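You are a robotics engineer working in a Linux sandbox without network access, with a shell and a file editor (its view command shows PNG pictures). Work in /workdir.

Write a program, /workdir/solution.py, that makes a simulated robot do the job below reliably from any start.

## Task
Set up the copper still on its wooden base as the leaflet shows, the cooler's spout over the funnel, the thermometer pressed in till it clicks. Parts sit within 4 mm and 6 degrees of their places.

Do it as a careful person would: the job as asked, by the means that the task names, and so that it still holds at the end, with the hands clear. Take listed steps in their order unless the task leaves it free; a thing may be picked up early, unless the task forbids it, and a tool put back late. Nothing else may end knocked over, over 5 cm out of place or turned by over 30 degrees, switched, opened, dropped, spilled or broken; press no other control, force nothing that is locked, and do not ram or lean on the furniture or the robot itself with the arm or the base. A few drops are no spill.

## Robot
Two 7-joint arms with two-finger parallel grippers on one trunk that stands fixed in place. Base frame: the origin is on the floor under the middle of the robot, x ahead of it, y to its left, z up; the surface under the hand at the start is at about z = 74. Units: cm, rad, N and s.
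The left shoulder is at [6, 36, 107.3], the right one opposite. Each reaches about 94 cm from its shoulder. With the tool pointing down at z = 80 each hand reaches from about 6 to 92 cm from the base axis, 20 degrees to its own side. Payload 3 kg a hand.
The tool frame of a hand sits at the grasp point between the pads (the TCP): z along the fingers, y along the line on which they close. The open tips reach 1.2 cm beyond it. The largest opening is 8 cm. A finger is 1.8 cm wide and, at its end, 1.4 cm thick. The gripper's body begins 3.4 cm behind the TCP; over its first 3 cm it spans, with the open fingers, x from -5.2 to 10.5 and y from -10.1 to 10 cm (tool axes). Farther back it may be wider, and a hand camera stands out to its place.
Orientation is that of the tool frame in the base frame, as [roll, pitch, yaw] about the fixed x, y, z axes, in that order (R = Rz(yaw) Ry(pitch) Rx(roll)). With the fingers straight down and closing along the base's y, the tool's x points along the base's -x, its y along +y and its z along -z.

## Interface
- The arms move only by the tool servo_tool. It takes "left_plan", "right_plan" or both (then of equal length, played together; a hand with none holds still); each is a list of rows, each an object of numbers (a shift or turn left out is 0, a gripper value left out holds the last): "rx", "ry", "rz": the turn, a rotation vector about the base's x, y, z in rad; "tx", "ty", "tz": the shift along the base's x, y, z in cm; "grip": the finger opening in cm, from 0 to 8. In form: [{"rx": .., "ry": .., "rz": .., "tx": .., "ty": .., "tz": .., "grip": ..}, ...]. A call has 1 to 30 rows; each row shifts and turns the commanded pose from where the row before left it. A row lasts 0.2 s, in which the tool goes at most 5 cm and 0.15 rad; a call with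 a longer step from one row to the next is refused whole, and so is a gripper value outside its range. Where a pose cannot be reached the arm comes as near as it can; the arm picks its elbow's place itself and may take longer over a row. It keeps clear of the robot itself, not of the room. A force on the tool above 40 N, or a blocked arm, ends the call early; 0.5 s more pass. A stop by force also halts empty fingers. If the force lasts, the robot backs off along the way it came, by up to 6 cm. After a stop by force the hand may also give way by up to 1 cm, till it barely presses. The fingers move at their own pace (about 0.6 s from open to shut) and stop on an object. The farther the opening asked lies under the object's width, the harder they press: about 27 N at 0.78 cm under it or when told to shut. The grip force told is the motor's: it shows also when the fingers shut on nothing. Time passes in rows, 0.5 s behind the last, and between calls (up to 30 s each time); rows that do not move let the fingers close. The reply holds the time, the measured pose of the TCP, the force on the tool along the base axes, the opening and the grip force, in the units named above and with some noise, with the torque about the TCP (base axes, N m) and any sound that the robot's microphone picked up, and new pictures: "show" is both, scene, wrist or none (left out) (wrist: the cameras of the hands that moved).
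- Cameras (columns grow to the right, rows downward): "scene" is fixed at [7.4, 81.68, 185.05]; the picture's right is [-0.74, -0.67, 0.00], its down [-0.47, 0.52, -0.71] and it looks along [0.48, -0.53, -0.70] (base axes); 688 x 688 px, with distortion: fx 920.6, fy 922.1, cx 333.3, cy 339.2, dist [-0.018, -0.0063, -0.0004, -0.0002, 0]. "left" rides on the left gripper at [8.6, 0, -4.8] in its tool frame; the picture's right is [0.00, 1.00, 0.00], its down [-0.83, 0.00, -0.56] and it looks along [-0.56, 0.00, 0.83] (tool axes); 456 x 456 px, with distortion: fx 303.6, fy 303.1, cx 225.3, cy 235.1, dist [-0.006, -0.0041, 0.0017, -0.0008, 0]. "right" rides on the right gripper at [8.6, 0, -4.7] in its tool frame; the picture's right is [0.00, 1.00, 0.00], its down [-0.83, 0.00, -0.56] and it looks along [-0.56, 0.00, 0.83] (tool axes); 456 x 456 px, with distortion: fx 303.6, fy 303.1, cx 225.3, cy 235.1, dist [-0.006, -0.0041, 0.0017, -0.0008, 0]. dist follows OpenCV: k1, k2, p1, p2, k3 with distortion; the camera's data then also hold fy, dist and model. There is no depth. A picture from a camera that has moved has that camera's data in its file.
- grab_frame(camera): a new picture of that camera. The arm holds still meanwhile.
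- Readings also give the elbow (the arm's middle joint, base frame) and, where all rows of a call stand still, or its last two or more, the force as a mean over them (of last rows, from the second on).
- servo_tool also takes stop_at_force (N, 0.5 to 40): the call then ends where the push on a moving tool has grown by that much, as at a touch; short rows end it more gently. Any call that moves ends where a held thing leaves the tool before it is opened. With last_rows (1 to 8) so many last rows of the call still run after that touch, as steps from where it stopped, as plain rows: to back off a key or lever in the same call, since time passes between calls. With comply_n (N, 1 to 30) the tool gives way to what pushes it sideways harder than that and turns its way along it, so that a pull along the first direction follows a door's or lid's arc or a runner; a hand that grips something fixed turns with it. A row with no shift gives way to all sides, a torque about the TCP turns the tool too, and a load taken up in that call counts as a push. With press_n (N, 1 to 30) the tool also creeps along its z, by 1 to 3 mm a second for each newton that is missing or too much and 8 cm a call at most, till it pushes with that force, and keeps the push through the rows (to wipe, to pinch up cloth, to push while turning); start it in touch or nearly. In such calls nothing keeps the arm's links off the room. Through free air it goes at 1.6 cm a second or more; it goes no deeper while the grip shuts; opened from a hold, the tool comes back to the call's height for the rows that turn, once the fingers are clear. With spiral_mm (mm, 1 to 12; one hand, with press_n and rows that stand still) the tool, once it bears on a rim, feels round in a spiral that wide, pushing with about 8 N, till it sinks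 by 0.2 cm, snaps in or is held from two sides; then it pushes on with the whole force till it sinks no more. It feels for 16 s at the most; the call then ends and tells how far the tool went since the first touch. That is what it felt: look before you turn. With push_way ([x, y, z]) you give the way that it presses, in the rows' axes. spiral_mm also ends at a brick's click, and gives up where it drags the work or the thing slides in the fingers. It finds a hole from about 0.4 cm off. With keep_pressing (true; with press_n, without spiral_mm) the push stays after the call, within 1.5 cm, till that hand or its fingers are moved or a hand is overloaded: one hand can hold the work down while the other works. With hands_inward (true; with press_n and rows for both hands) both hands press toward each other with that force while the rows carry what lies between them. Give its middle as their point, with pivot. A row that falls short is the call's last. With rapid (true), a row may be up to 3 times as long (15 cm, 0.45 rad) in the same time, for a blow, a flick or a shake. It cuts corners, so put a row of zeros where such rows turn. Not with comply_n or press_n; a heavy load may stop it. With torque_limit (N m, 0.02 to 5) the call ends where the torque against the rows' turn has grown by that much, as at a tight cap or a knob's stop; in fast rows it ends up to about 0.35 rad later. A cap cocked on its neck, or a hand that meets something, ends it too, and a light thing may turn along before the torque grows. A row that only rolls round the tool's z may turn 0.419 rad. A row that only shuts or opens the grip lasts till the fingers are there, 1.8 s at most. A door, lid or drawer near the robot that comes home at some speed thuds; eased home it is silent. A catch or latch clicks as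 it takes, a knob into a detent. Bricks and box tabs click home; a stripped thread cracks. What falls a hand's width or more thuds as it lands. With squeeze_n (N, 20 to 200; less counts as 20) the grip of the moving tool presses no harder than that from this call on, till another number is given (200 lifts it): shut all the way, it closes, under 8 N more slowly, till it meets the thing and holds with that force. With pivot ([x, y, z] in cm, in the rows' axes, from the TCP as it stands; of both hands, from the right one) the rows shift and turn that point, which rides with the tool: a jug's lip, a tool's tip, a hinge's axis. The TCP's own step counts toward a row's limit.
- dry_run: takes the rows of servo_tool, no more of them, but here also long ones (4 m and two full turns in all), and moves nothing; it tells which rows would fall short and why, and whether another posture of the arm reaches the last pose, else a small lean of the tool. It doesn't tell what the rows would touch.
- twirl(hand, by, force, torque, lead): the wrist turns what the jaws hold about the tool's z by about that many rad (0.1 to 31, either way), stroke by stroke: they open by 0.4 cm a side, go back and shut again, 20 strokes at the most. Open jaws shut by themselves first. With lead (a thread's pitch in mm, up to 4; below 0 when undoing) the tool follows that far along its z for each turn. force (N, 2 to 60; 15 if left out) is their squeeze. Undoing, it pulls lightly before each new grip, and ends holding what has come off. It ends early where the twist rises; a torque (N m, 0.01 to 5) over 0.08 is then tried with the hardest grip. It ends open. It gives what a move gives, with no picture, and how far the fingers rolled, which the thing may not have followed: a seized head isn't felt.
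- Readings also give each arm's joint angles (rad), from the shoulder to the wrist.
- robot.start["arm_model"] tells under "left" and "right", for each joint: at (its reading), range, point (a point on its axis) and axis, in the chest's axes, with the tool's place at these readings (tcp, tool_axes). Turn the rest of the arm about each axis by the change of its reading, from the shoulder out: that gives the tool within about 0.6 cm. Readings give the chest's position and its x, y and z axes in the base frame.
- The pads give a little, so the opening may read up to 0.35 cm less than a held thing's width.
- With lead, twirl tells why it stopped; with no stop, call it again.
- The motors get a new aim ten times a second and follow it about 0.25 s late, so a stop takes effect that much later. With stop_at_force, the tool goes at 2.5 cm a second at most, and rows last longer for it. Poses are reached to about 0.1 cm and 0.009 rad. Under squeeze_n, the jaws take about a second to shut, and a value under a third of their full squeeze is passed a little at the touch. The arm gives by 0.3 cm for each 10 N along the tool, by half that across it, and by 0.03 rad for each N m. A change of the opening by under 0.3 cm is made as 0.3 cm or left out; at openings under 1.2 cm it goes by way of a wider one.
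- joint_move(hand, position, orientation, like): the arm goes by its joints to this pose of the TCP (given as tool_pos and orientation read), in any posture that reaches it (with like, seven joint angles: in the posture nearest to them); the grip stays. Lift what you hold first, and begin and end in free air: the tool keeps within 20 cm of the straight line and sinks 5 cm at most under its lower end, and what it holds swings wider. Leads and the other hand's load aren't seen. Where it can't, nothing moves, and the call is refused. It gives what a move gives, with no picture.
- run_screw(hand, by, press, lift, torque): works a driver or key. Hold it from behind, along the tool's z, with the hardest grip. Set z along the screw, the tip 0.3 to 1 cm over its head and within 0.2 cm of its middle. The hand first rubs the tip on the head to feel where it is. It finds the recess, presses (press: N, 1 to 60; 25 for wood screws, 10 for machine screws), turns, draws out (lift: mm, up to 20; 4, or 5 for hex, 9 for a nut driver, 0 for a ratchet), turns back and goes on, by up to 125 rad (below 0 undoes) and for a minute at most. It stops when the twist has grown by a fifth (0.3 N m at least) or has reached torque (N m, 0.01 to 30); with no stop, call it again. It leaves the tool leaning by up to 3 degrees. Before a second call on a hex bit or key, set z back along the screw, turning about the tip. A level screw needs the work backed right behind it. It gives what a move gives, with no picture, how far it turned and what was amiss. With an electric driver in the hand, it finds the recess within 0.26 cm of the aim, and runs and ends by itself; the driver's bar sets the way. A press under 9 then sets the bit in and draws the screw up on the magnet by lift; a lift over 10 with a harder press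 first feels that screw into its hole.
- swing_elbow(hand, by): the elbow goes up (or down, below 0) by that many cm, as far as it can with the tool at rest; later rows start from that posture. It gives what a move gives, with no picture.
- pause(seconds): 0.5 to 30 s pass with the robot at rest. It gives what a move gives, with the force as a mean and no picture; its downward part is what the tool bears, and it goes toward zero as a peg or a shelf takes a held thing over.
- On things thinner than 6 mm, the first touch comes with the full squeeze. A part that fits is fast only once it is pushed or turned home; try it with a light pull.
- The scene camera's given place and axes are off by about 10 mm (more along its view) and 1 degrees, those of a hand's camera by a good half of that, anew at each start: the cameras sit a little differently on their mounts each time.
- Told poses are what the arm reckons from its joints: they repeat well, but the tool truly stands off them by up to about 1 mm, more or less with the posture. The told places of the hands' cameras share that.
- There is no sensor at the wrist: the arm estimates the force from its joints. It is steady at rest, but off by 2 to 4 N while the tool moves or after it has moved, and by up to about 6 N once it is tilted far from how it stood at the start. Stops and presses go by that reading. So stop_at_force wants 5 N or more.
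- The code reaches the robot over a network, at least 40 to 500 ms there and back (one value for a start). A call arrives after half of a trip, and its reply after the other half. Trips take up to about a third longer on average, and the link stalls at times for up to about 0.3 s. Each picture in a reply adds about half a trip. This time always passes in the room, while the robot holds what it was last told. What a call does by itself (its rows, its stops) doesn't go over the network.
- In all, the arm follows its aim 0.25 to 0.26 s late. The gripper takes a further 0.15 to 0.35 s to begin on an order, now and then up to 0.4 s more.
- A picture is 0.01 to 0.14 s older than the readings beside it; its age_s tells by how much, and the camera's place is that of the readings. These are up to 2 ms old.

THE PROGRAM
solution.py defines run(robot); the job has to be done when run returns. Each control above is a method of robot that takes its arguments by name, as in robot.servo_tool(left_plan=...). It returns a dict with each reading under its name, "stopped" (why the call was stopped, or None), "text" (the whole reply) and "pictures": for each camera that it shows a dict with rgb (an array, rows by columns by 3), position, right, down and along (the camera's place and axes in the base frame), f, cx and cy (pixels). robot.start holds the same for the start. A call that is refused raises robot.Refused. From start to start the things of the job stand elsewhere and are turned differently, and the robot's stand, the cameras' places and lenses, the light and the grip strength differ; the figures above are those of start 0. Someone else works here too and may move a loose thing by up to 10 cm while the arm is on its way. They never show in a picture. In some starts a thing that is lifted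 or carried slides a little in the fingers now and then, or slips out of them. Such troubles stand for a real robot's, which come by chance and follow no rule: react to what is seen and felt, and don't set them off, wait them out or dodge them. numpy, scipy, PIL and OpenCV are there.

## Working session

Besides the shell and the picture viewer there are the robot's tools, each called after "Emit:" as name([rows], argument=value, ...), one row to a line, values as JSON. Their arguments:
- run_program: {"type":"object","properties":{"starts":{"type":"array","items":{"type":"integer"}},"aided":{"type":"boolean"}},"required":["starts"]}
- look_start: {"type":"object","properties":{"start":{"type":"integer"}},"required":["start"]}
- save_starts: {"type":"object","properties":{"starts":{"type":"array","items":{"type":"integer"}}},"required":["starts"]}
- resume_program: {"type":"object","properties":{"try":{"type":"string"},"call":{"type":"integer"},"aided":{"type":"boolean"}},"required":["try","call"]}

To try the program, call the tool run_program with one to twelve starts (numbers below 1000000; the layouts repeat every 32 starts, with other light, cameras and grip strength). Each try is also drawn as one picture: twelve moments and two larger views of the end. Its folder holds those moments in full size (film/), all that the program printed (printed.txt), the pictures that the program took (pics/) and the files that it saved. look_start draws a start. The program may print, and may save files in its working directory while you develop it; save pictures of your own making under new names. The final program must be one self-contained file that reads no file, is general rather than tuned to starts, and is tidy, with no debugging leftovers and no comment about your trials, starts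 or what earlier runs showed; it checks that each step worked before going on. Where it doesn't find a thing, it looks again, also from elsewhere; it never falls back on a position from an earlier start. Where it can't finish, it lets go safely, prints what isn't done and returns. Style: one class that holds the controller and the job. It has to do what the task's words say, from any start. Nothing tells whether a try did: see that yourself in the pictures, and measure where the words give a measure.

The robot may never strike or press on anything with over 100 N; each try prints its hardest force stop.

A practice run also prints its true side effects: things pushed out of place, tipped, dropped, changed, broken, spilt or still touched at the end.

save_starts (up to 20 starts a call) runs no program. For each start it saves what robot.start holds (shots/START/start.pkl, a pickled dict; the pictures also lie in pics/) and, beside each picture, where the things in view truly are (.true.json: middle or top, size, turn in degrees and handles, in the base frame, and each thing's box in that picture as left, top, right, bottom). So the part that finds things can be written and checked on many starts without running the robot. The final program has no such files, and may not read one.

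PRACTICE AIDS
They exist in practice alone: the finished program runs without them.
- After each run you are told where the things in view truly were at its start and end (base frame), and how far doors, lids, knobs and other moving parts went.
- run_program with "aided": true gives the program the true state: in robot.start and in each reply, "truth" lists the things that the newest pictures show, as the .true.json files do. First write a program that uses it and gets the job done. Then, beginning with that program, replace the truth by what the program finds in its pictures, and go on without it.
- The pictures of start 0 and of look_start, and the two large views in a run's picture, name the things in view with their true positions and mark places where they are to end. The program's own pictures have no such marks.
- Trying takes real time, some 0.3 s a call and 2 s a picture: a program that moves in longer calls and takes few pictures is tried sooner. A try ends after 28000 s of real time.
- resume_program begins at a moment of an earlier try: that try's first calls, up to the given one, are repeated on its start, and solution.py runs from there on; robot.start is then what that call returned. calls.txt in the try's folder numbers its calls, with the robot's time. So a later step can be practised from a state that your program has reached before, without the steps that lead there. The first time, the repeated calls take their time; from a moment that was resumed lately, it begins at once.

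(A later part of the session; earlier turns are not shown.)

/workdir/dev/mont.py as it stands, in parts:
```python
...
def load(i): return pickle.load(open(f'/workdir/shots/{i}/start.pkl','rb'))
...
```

View /workdir/dev/o1.png

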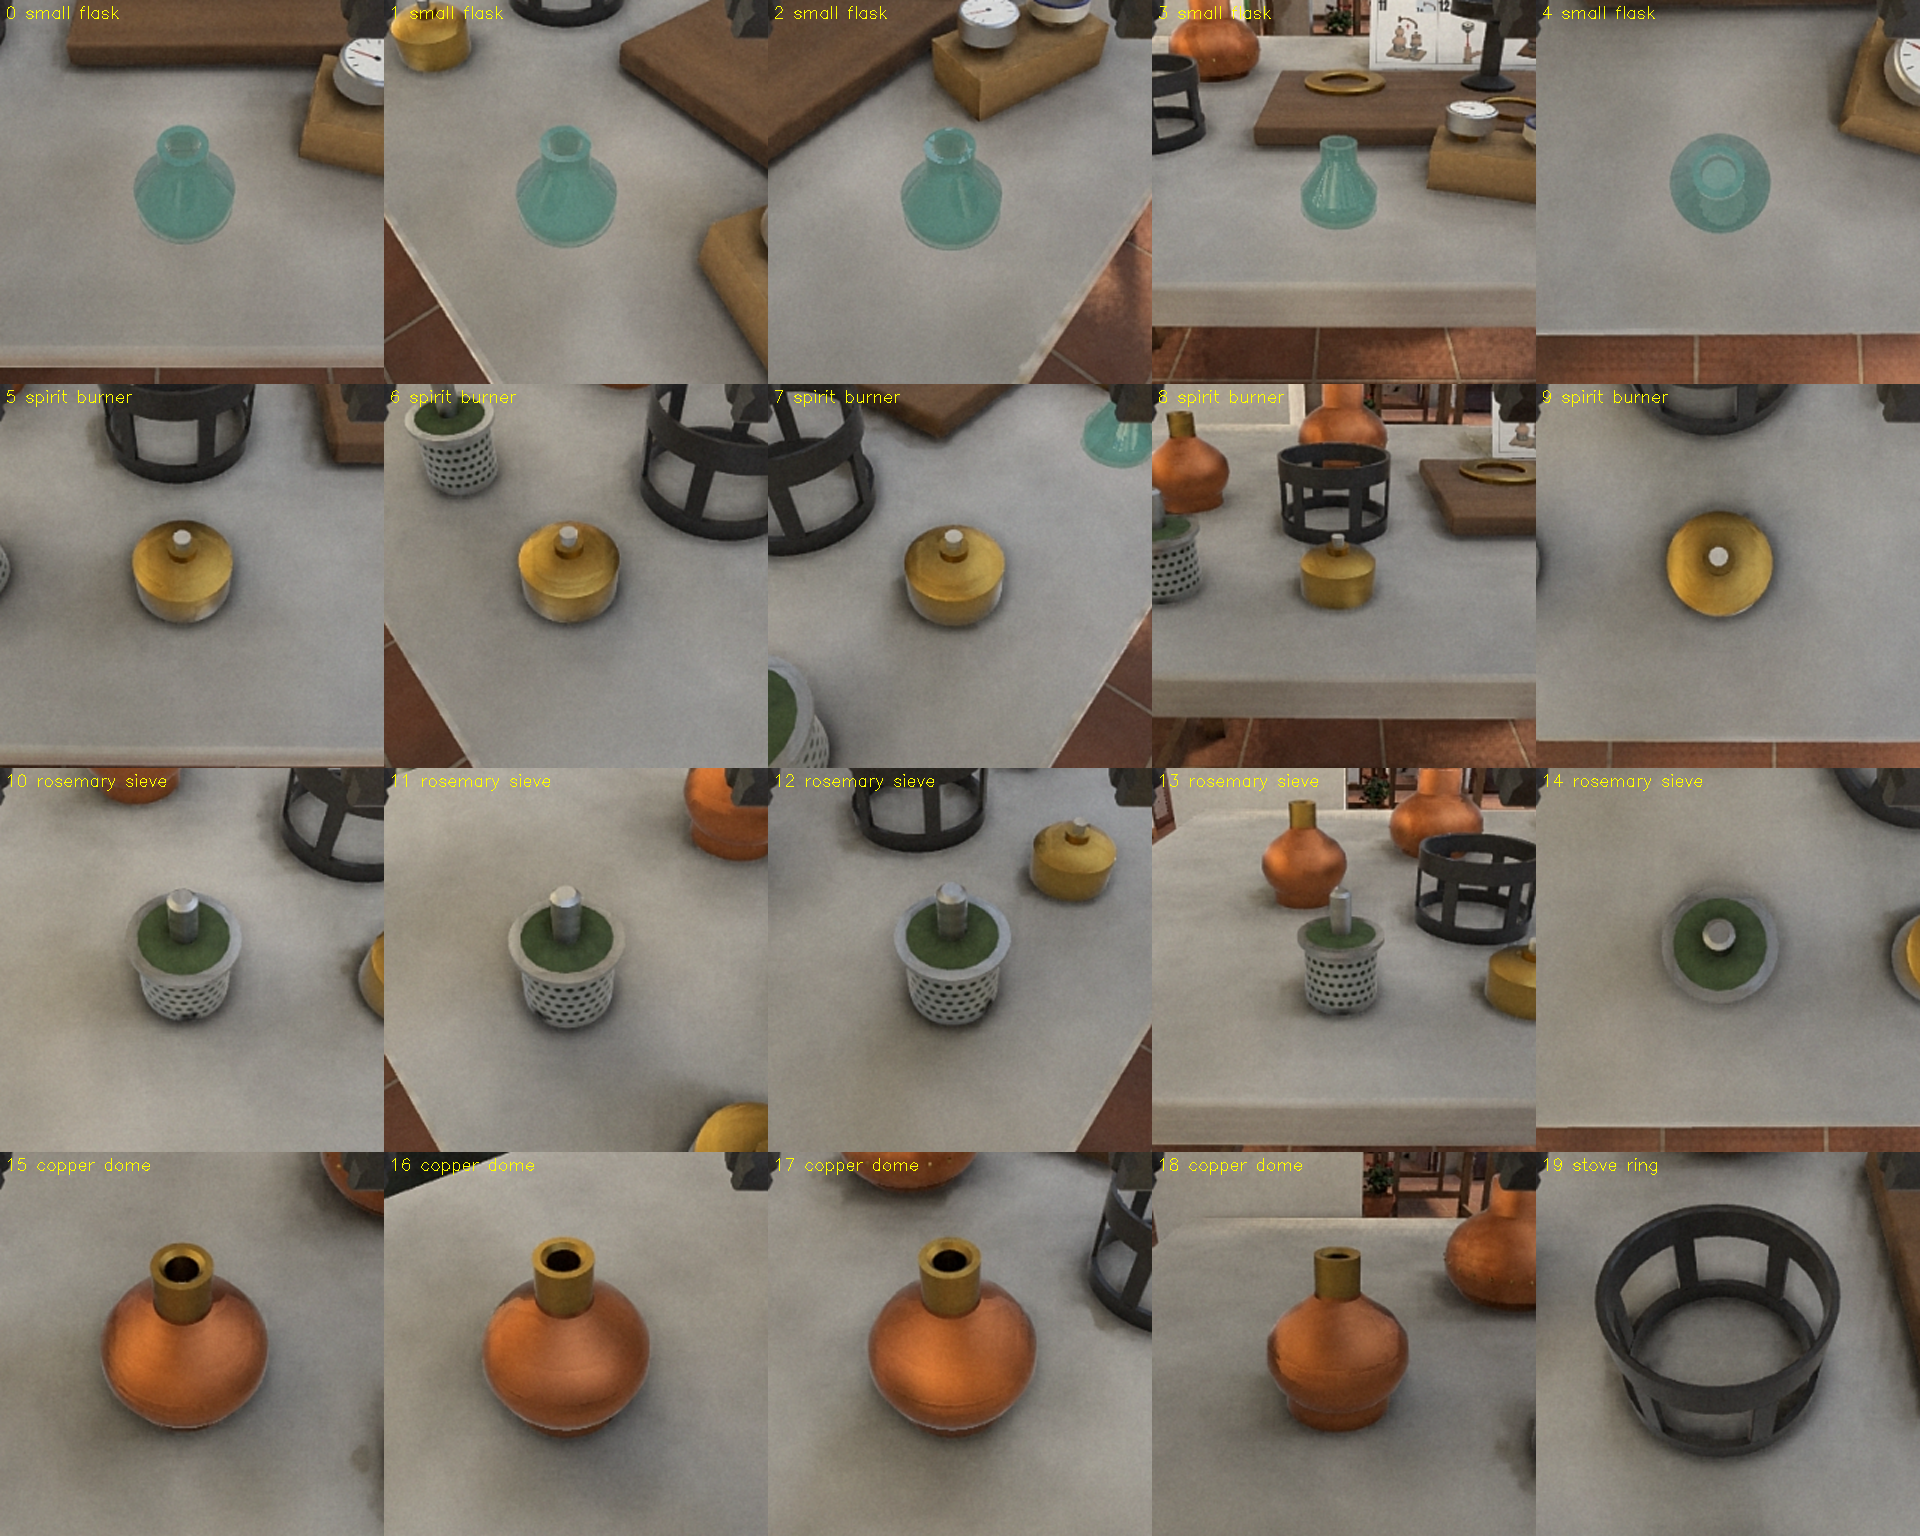

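View /workdir/dev/o2.png

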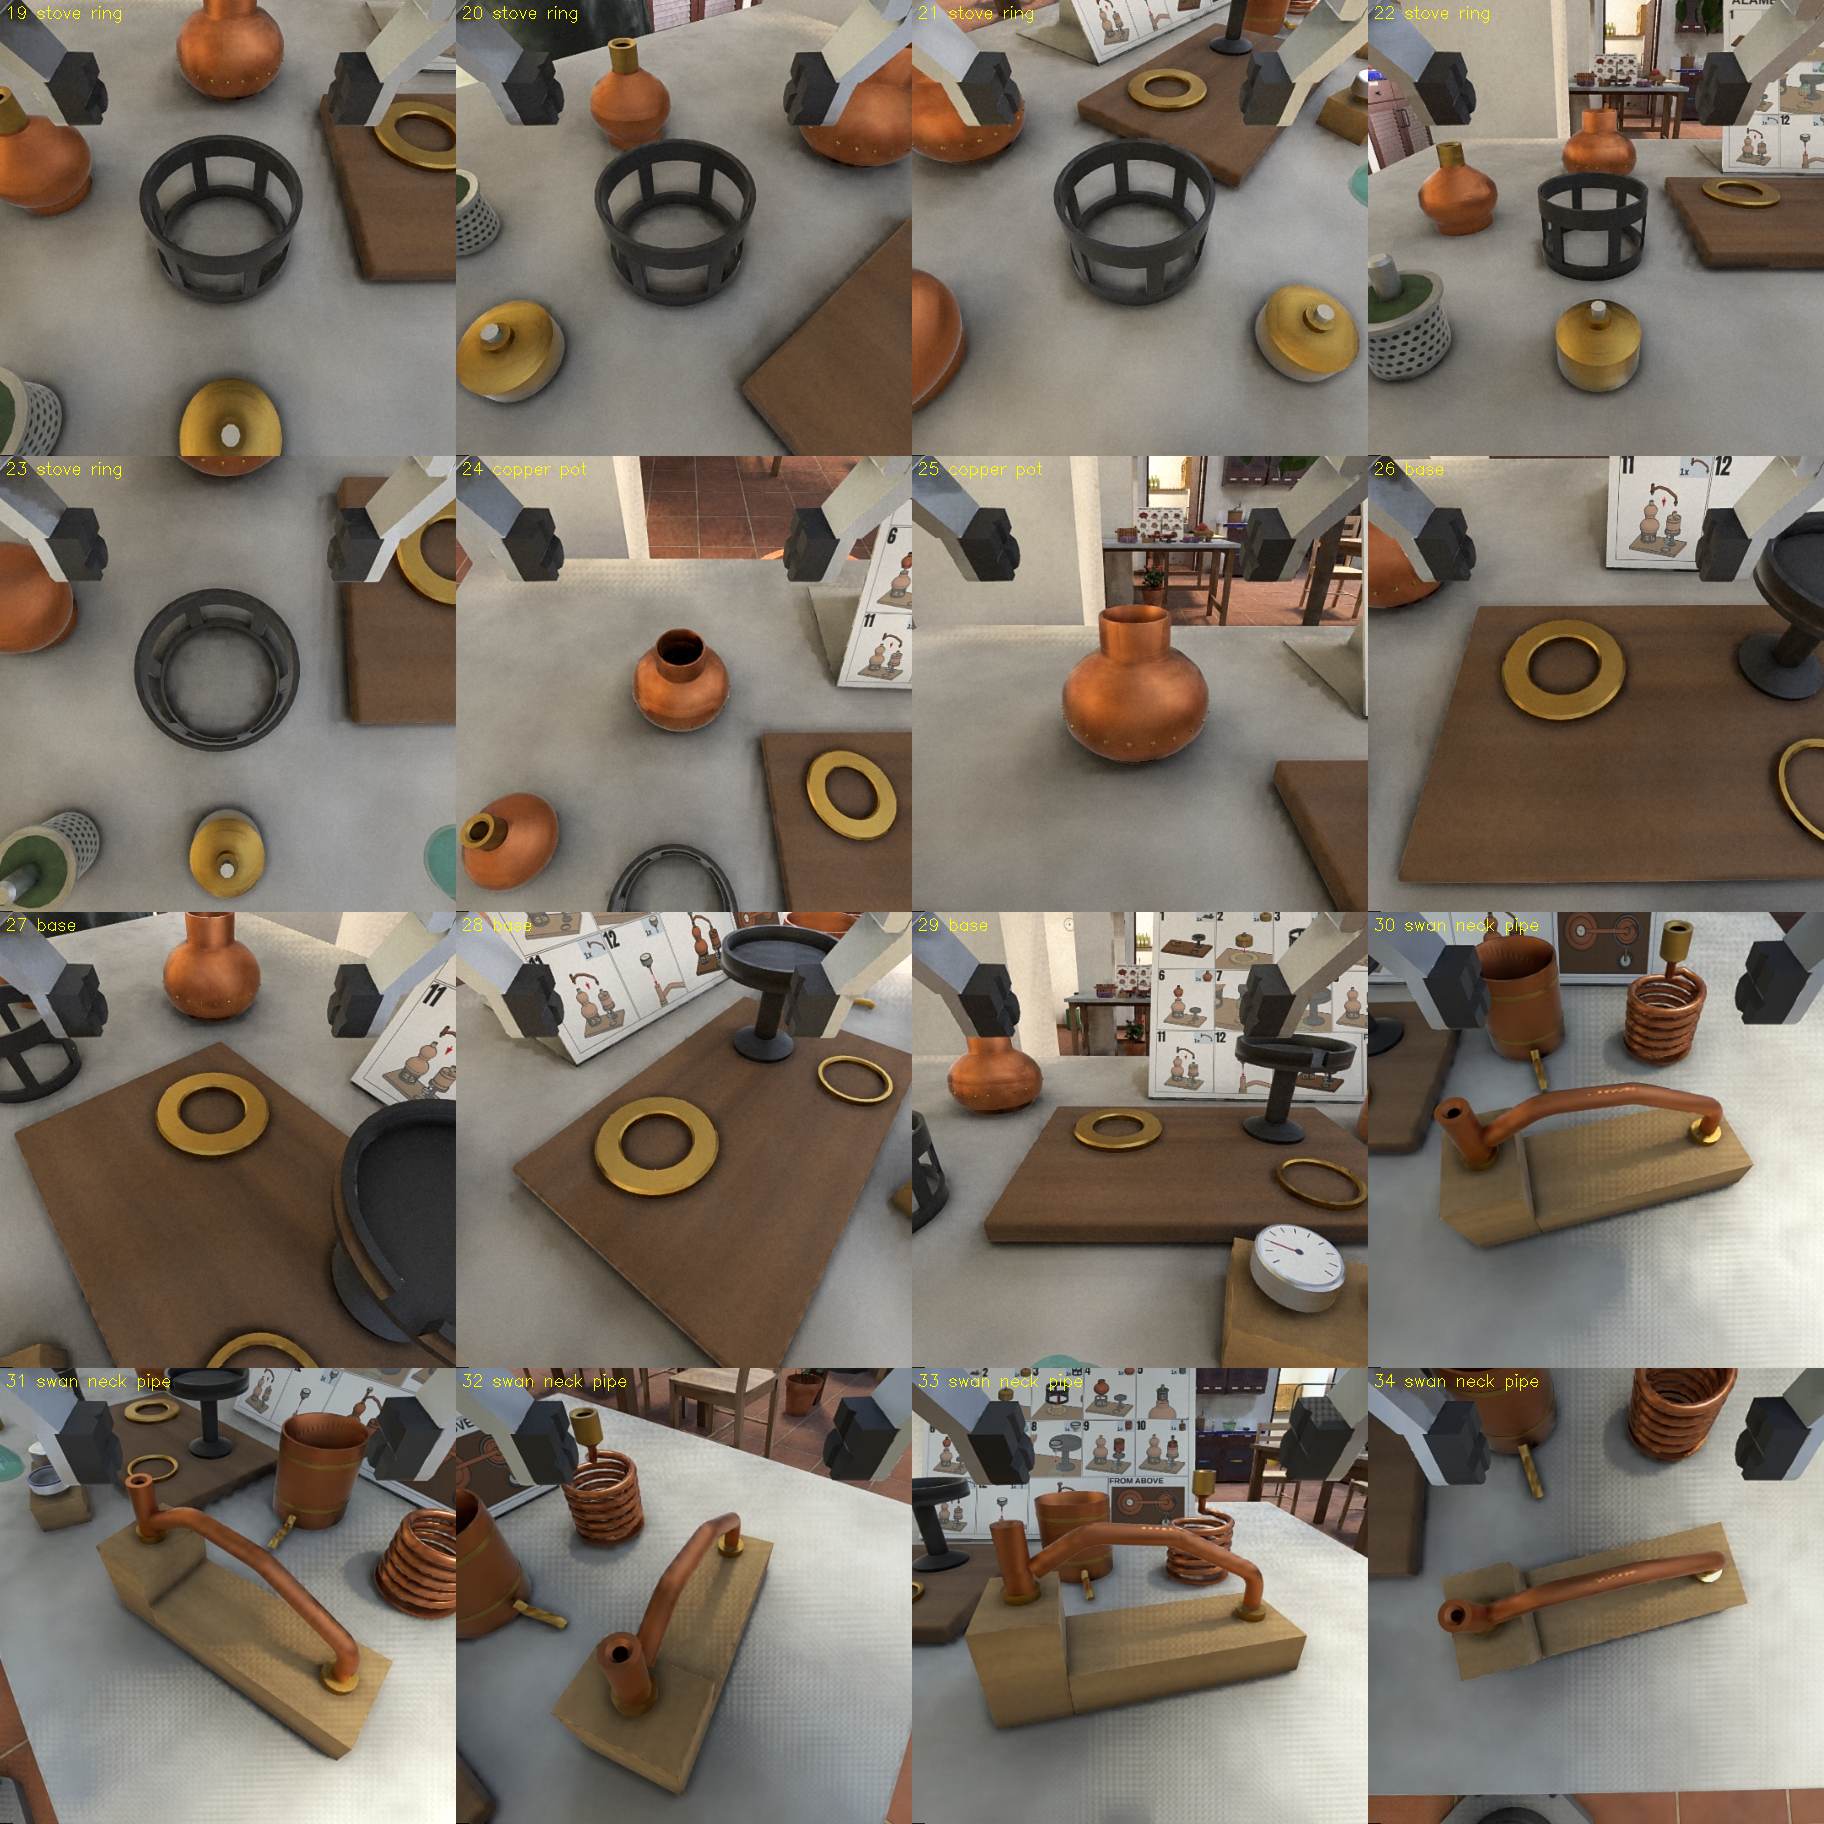

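View /workdir/dev/o.png

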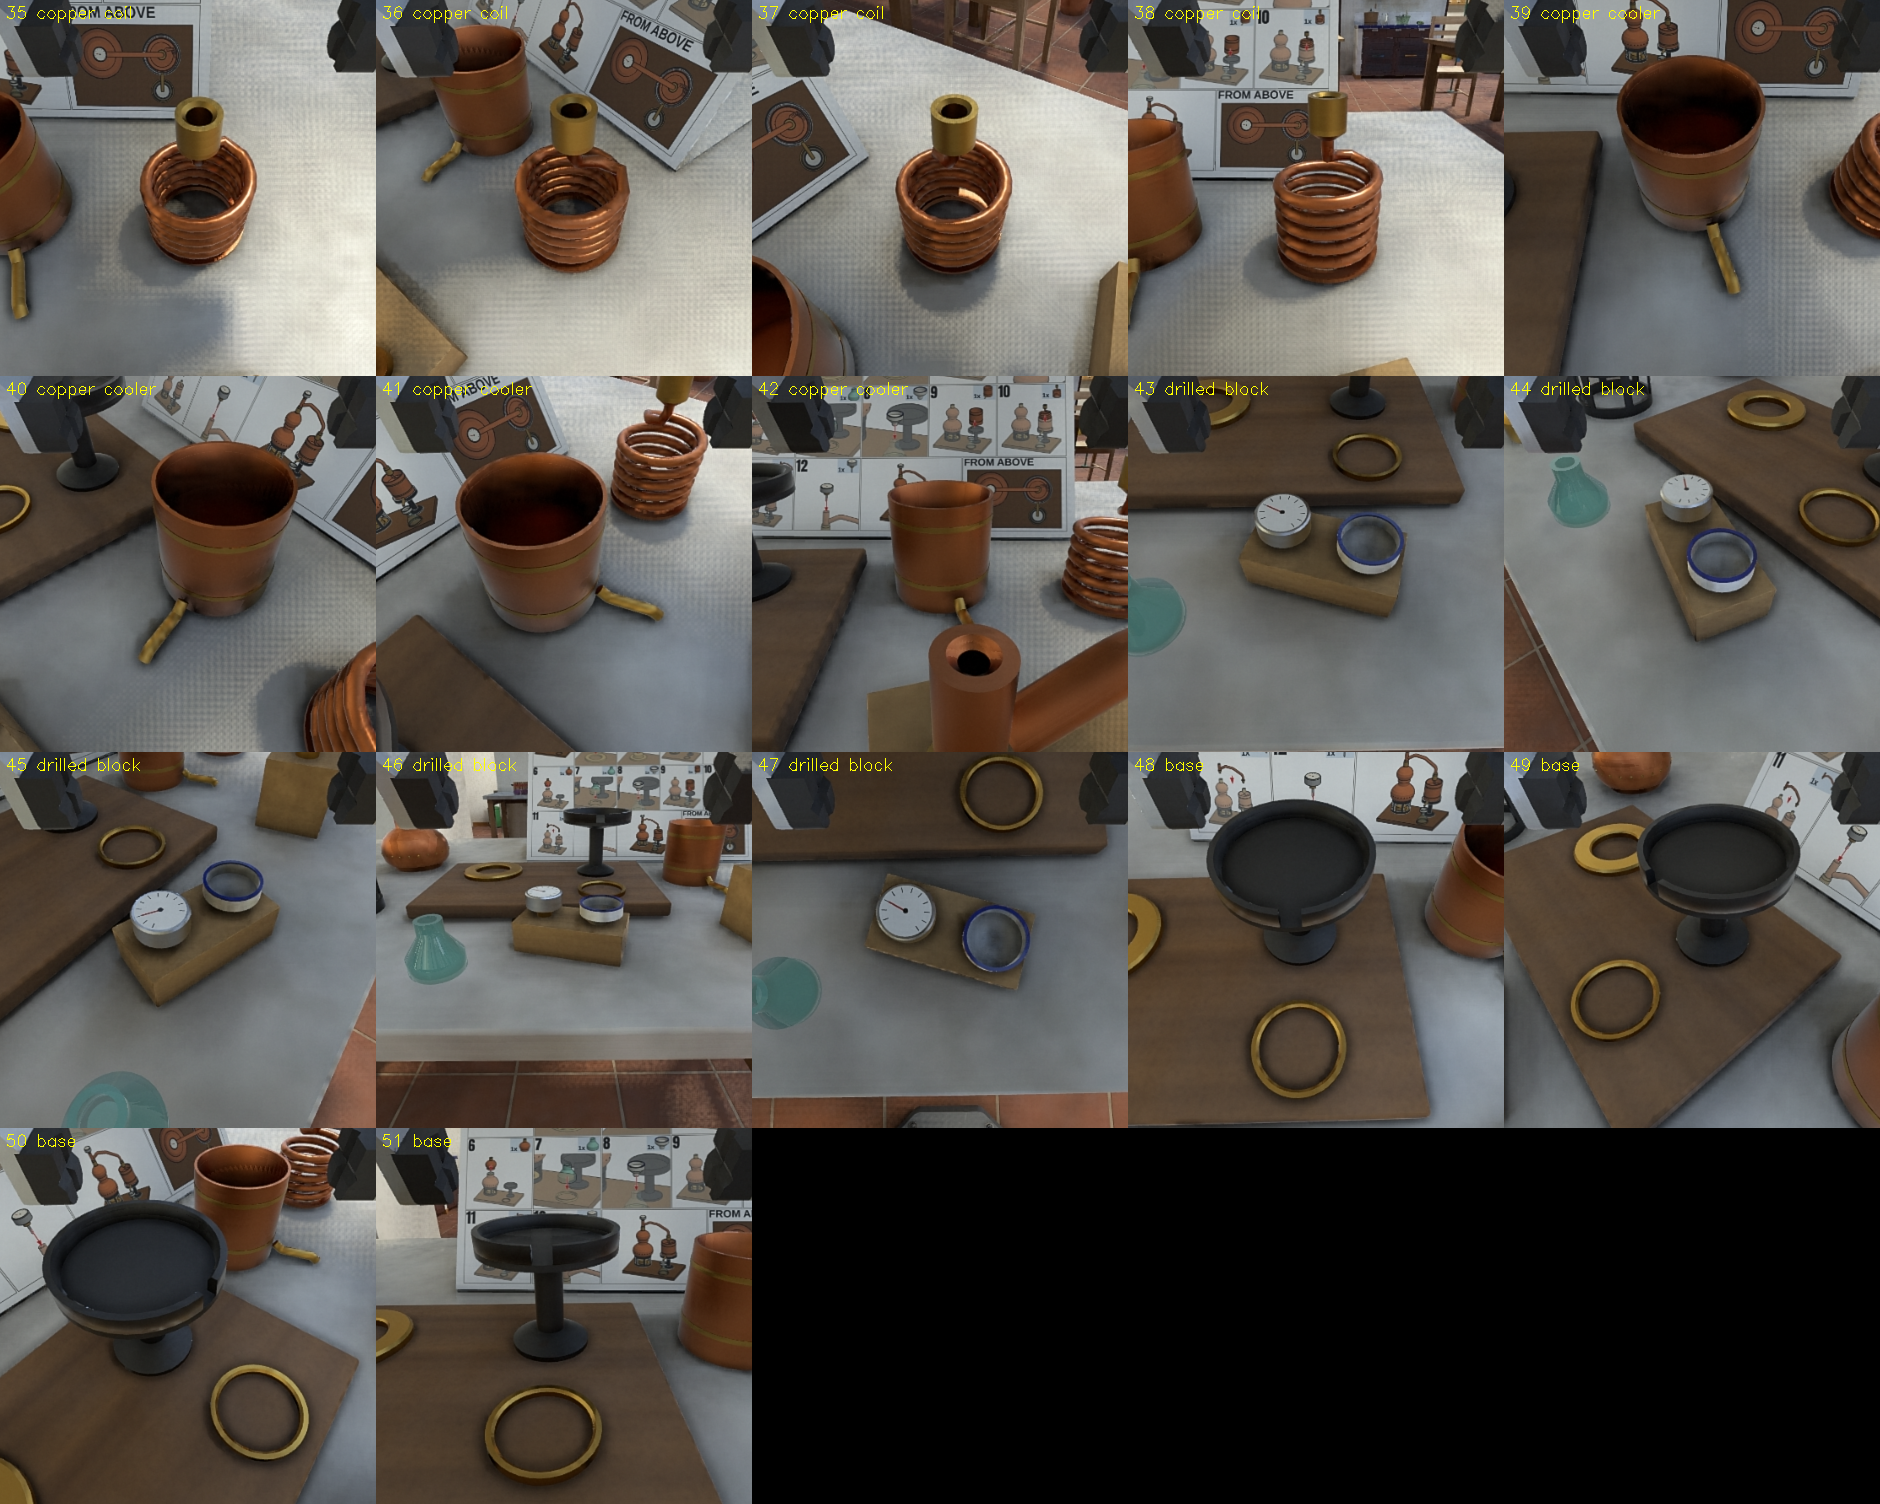

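```bash
cd /workdir; cat > dev/ba.py <<'E'
import sys,cv2,numpy as np,pickle
from scipy.spatial.transform import Rotation as Rot
from scipy.optimize import least_squares
np.set_printoptions(suppress=True,precision=3,linewidth=160)
def KD(p): return np.array([[p['f'],0,p['cx']],[0,p['fy'],p['cy']],[0,0,1]]),np.array(p['dist'],float)
def campose(p,x):
    R=np.array([p['right'],p['down'],p['along']]).T
    u,_,vt=np.linalg.svd(R); R=u@vt
    return np.array(p['position'])+R@x[:3], R@Rot.from_rotvec(x[3:6]).as_matrix()
def ba(L):
    sift=cv2.SIFT_create(contrastThreshold=0.015)
    F=[]
    for e in L:
        g=cv2.cvtColor(e['pic']['rgb'],cv2.COLOR_RGB2GRAY)
        g=cv2.resize(g,None,fx=2,fy=2,interpolation=cv2.INTER_CUBIC)
        m=np.full(g.shape,255,np.uint8); m[640:,:290]=0; m[640:,620:]=0
        k,d=sift.detectAndCompute(g,m); uv=(np.array([q.pt for q in k])-0.25+0.5)/2-0.5
        n=cv2.undistortPoints(uv[:,None],*KD(e['pic']))[:,0]
        F.append((np.c_[n,np.ones(len(n))],d))
    M=[]
    bf=cv2.BFMatcher()
    for i in range(len(L)):
        for j in range(i):
            mm=[a for a,b in bf.knnMatch(F[i][1],F[j][1],k=2) if a.distance<0.65*b.distance]
            if len(mm)>=6: M.append((i,j,F[i][0][[a.queryIdx for a in mm]],F[j][0][[a.trainIdx for a in mm]]))
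    def res(x):
        P=[campose(e['pic'],x) for e in L]; out=[]
        for i,j,a,b in M:
            ra=a@P[i][1].T; rb=b@P[j][1].T; t=P[j][0]-P[i][0]
            na=np.cross(t,ra); nb=np.cross(t,rb)
            e=(na*rb).sum(1)/np.sqrt(((na@P[j][1])[:,:2]**2).sum(1)+((nb@P[i][1])[:,:2]**2).sum(1))
            out.append(e*303)
        return np.concatenate(out)
    x=np.zeros(6)
    for fs in (5,2,1,.5):
        x=least_squares(res,x,loss='cauchy',f_scale=fs,x_scale=[1,1,1,.02,.02,.02]).x
    r=res(x); print(len(r),np.median(abs(res(np.zeros(6)))),np.median(abs(r)),x[:3],np.degrees(x[3:]))
    return x
if __name__=='__main__':
    L=pickle.load(open(sys.argv[1],'rb'))
    X={h:ba([e for e in L if e['hand']==h]) for h in('left','right')}
    pickle.dump(X,open('/workdir/dev/he.pkl','wb'))
    for e in L[:3]+L[-3:]:
        h=e['hand'];R=Rot.from_euler('xyz',e['read'][h+'_orientation']).as_matrix();p=e['pic']
        print((np.array(p['position'])-e['read'][h+'_tool_pos'])@R,np.array(p['along'])@R,np.array(p['right'])@R,e['read'][h+'_tool_pos'],p['position'],p['age_s'])
E
python3 dev/ba.py runs/005_start3/log.pkl
```

```text
5276 10.464254346314052 10.24569181248421 [-0.459 -0.071 -0.985] [ 0.099 -0.013 -0.172]
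4406 3.933428657749153 2.4373566088027 [0.556 0.069 0.099] [0.175 0.034 0.654]
[ 8.64  -0.087 -4.833] [-0.564  0.001  0.826] [-0.     1.    -0.001] [56.61, 12.1, 88.06] [47.98 12.   92.91] 0.046
[ 8.648  0.002 -4.92 ] [-0.563 -0.     0.827] [-0.002  1.    -0.001] [57.03, 9.1, 87.82] [51.37  1.99 91.87] 0.038
[ 8.512 -0.107 -4.889] [-0.561  0.002  0.828] [ 0.001  1.    -0.002] [56.88, 15.07, 87.83] [51.22 22.04 91.8 ] 0.053
[ 8.692 -0.107 -4.696] [-0.563  0.002  0.827] [-0.     1.    -0.002] [77.1, -7.36, 90.78] [ 71.56 -14.63  94.53] 0.044
[ 8.492 -0.061 -4.754] [-0.562  0.003  0.828] [ 0.003  1.    -0.002] [77.0, -2.53, 90.52] [71.49  4.48 94.42] 0.055
[ 8.577 -0.097 -4.742] [-0.562  0.002  0.827] [ 0.001  1.    -0.002] [71.87, -4.96, 88.6] [62.07 -5.12 88.62] 0.049
```

```bash
cd /workdir; python3 - <<'E'
import re
s=open('dev/ba.py').read()
s=s.replace("            if len(mm)>=6: M.append","""            mm=[a for a in mm if np.linalg.norm(F[i][0][a.queryIdx]-F[j][0][a.trainIdx])>0.02]
            if len(mm)>=12:
                E,inl=cv2.findEssentialMat(F[i][0][[a.queryIdx for a in mm],:2],F[j][0][[a.trainIdx for a in mm],:2],np.eye(3),cv2.RANSAC,.999,.003)
                mm=[a for a,k in zip(mm,inl) if k]
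            if len(mm)>=12: M.append""")
s=s.replace("    x=np.zeros(6)\n","""    x=np.zeros(6)
    r=res(x);k=0;M2=[]
    for m in M:
        q=r[k:k+len(m[2])];k+=len(q)
        if np.median(abs(q))<12: M2.append(m)
    M=M2
""")
s=s.replace("    r=res(x); print","""    r=res(x);k=0
    for m in M:
        q=r[k:k+len(m[2])];k+=len(q); print((m[0],m[1],len(q),round(float(np.median(abs(q))),2)),end='')
    print()
    r=res(x); print""")
open('dev/ba.py','w').write(s)
E
python3 dev/ba.py runs/005_start3/log.pkl
```

```text
(7, 2, 18, 0.34)(8, 3, 42, 0.16)(9, 4, 14, 0.48)(11, 6, 29, 0.47)(12, 7, 20, 0.33)(13, 3, 28, 0.17)(13, 6, 12, 7.02)(13, 8, 41, 0.25)(14, 4, 15, 0.3)(14, 9, 24, 0.28)(16, 6, 12, 0.54)(16, 11, 17, 0.19)(18, 3, 13, 0.11)(18, 8, 21, 0.18)(18, 12, 13, 4.17)(18, 13, 14, 0.16)(20, 6, 21, 0.12)(20, 11, 17, 0.26)(20, 16, 12, 0.24)(21, 7, 14, 0.35)(21, 12, 17, 4.55)(21, 17, 18, 0.28)(22, 1, 12, 8.45)(22, 3, 44, 0.17)(22, 5, 16, 0.72)(22, 8, 22, 0.56)(22, 13, 33, 0.29)(22, 18, 36, 0.17)(22, 21, 14, 3.14)(24, 3, 14, 0.25)(24, 22, 17, 0.16)(25, 3, 23, 0.18)(25, 8, 12, 1.04)(25, 13, 38, 0.29)(25, 18, 42, 0.14)(26, 22, 18, 0.29)(26, 24, 26, 0.18)(27, 22, 12, 4.28)(27, 24, 13, 0.2)(27, 26, 30, 0.13)(28, 7, 13, 0.27)(28, 17, 12, 3.83)(28, 21, 27, 0.18)(28, 22, 19, 0.19)(28, 26, 19, 0.19)(28, 27, 12, 2.68)(29, 0, 16, 4.39)(29, 1, 12, 6.68)(29, 2, 12, 0.72)(29, 3, 75, 0.18)(29, 8, 27, 0.13)(29, 13, 26, 6.01)(29, 18, 13, 0.11)(29, 22, 57, 0.19)(29, 24, 32, 0.22)(29, 25, 22, 0.12)(29, 26, 40, 0.26)(29, 28, 26, 0.21)
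1314 0.3731218875124662 0.24581774236395704 [-0.46  -0.088 -1.003] [ 0.095 -0.005 -0.165]
(3, 0, 22, 0.45)(5, 0, 20, 0.18)(6, 0, 27, 0.35)(6, 1, 18, 0.23)(6, 5, 25, 0.31)(7, 0, 22, 0.34)(7, 5, 34, 0.24)(7, 6, 19, 0.34)(8, 0, 38, 0.45)(8, 3, 87, 0.19)(8, 5, 50, 0.39)(8, 6, 18, 0.21)(8, 7, 18, 0.47)(9, 0, 16, 0.53)(9, 4, 15, 2.95)(9, 6, 37, 0.41)(9, 8, 26, 0.21)(10, 1, 41, 0.13)(10, 6, 35, 0.13)(10, 8, 15, 10.29)(10, 9, 12, 7.77)(11, 0, 27, 0.2)(11, 5, 38, 0.29)(11, 6, 24, 0.29)(11, 7, 17, 0.14)(11, 8, 19, 0.51)(11, 9, 50, 0.32)(12, 0, 33, 0.33)(12, 3, 161, 0.21)(12, 5, 28, 0.37)(12, 6, 15, 0.24)(12, 7, 18, 0.2)(12, 8, 132, 0.4)(12, 9, 29, 0.24)(12, 11, 20, 0.32)(16, 3, 32, 0.19)(16, 9, 12, 0.53)(16, 12, 37, 0.11)(18, 10, 22, 0.15)(19, 10, 18, 3.8)(19, 12, 14, 0.16)(20, 0, 17, 0.18)(20, 3, 14, 2.39)(20, 5, 12, 2.59)(20, 6, 69, 0.19)(20, 9, 29, 0.2)(20, 11, 25, 0.28)(20, 12, 23, 0.19)(20, 15, 12, 3.71)(20, 19, 15, 0.38)(21, 3, 20, 0.49)(21, 6, 13, 0.34)(21, 8, 20, 0.65)(21, 9, 34, 0.24)(21, 11, 26, 0.15)(21, 12, 96, 0.17)(21, 13, 17, 0.74)(21, 16, 85, 0.15)(21, 18, 14, 0.68)(21, 19, 12, 0.45)(21, 20, 24, 0.52)
1918 1.152311049097071 0.27281259207328945 [0.564 0.045 0.126] [0.165 0.016 0.66 ]
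[ 8.64  -0.087 -4.833] [-0.564  0.001  0.826] [-0.     1.    -0.001] [56.61, 12.1, 88.06] [47.98 12.   92.91] 0.046
[ 8.648  0.002 -4.92 ] [-0.563 -0.     0.827] [-0.002  1.    -0.001] [57.03, 9.1, 87.82] [51.37  1.99 91.87] 0.038
[ 8.512 -0.107 -4.889] [-0.561  0.002  0.828] [ 0.001  1.    -0.002] [56.88, 15.07, 87.83] [51.22 22.04 91.8 ] 0.053
[ 8.692 -0.107 -4.696] [-0.563  0.002  0.827] [-0.     1.    -0.002] [77.1, -7.36, 90.78] [ 71.56 -14.63  94.53] 0.044
[ 8.492 -0.061 -4.754] [-0.562  0.003  0.828] [ 0.003  1.    -0.002] [77.0, -2.53, 90.52] [71.49  4.48 94.42] 0.055
[ 8.577 -0.097 -4.742] [-0.562  0.002  0.827] [ 0.001  1.    -0.002] [71.87, -4.96, 88.6] [62.07 -5.12 88.62] 0.049
```

```bash
cd /workdir; cat > dev/zoom.py <<'E'
import sys,cv2,numpy as np,pickle
L=pickle.load(open(sys.argv[1],'rb')); cols=int(sys.argv[2]); items=eval(sys.argv[3]); S=int(sys.argv[4]) if len(sys.argv)>4 else 480
ims=[]
for i,x,y,r in items:
    im=L[i]['pic']['rgb'][::-1,::-1,::-1].copy()
    im=cv2.getRectSubPix(im,(2*r,2*r),(x-.5,y-.5)); im=cv2.resize(im,(S,S),interpolation=cv2.INTER_CUBIC)
    im=(255*(im/255.)**0.8).astype(np.uint8)
    cv2.putText(im,f"{i} {L[i]['tag']}",(5,18),0,0.55,(0,255,255),1); ims.append(im)
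while len(ims)%cols: ims.append(np.zeros_like(ims[0]))
cv2.imwrite('/workdir/dev/o.png',np.vstack([np.hstack(ims[i:i+cols]) for i in range(0,len(ims),cols)]))
E
python3 dev/zoom.py runs/005_start3/log.pkl 4 "[(35,175,100,70),(46,235,195,60),(47,245,215,100),(45,235,190,100),(33,190,220,130),(33,330,200,70),(38,240,220,110),(41,270,260,80),(48,205,170,100),(51,210,160,90),(42,225,260,60),(25,225,230,90)]" 400
```

```text
(no output)
```

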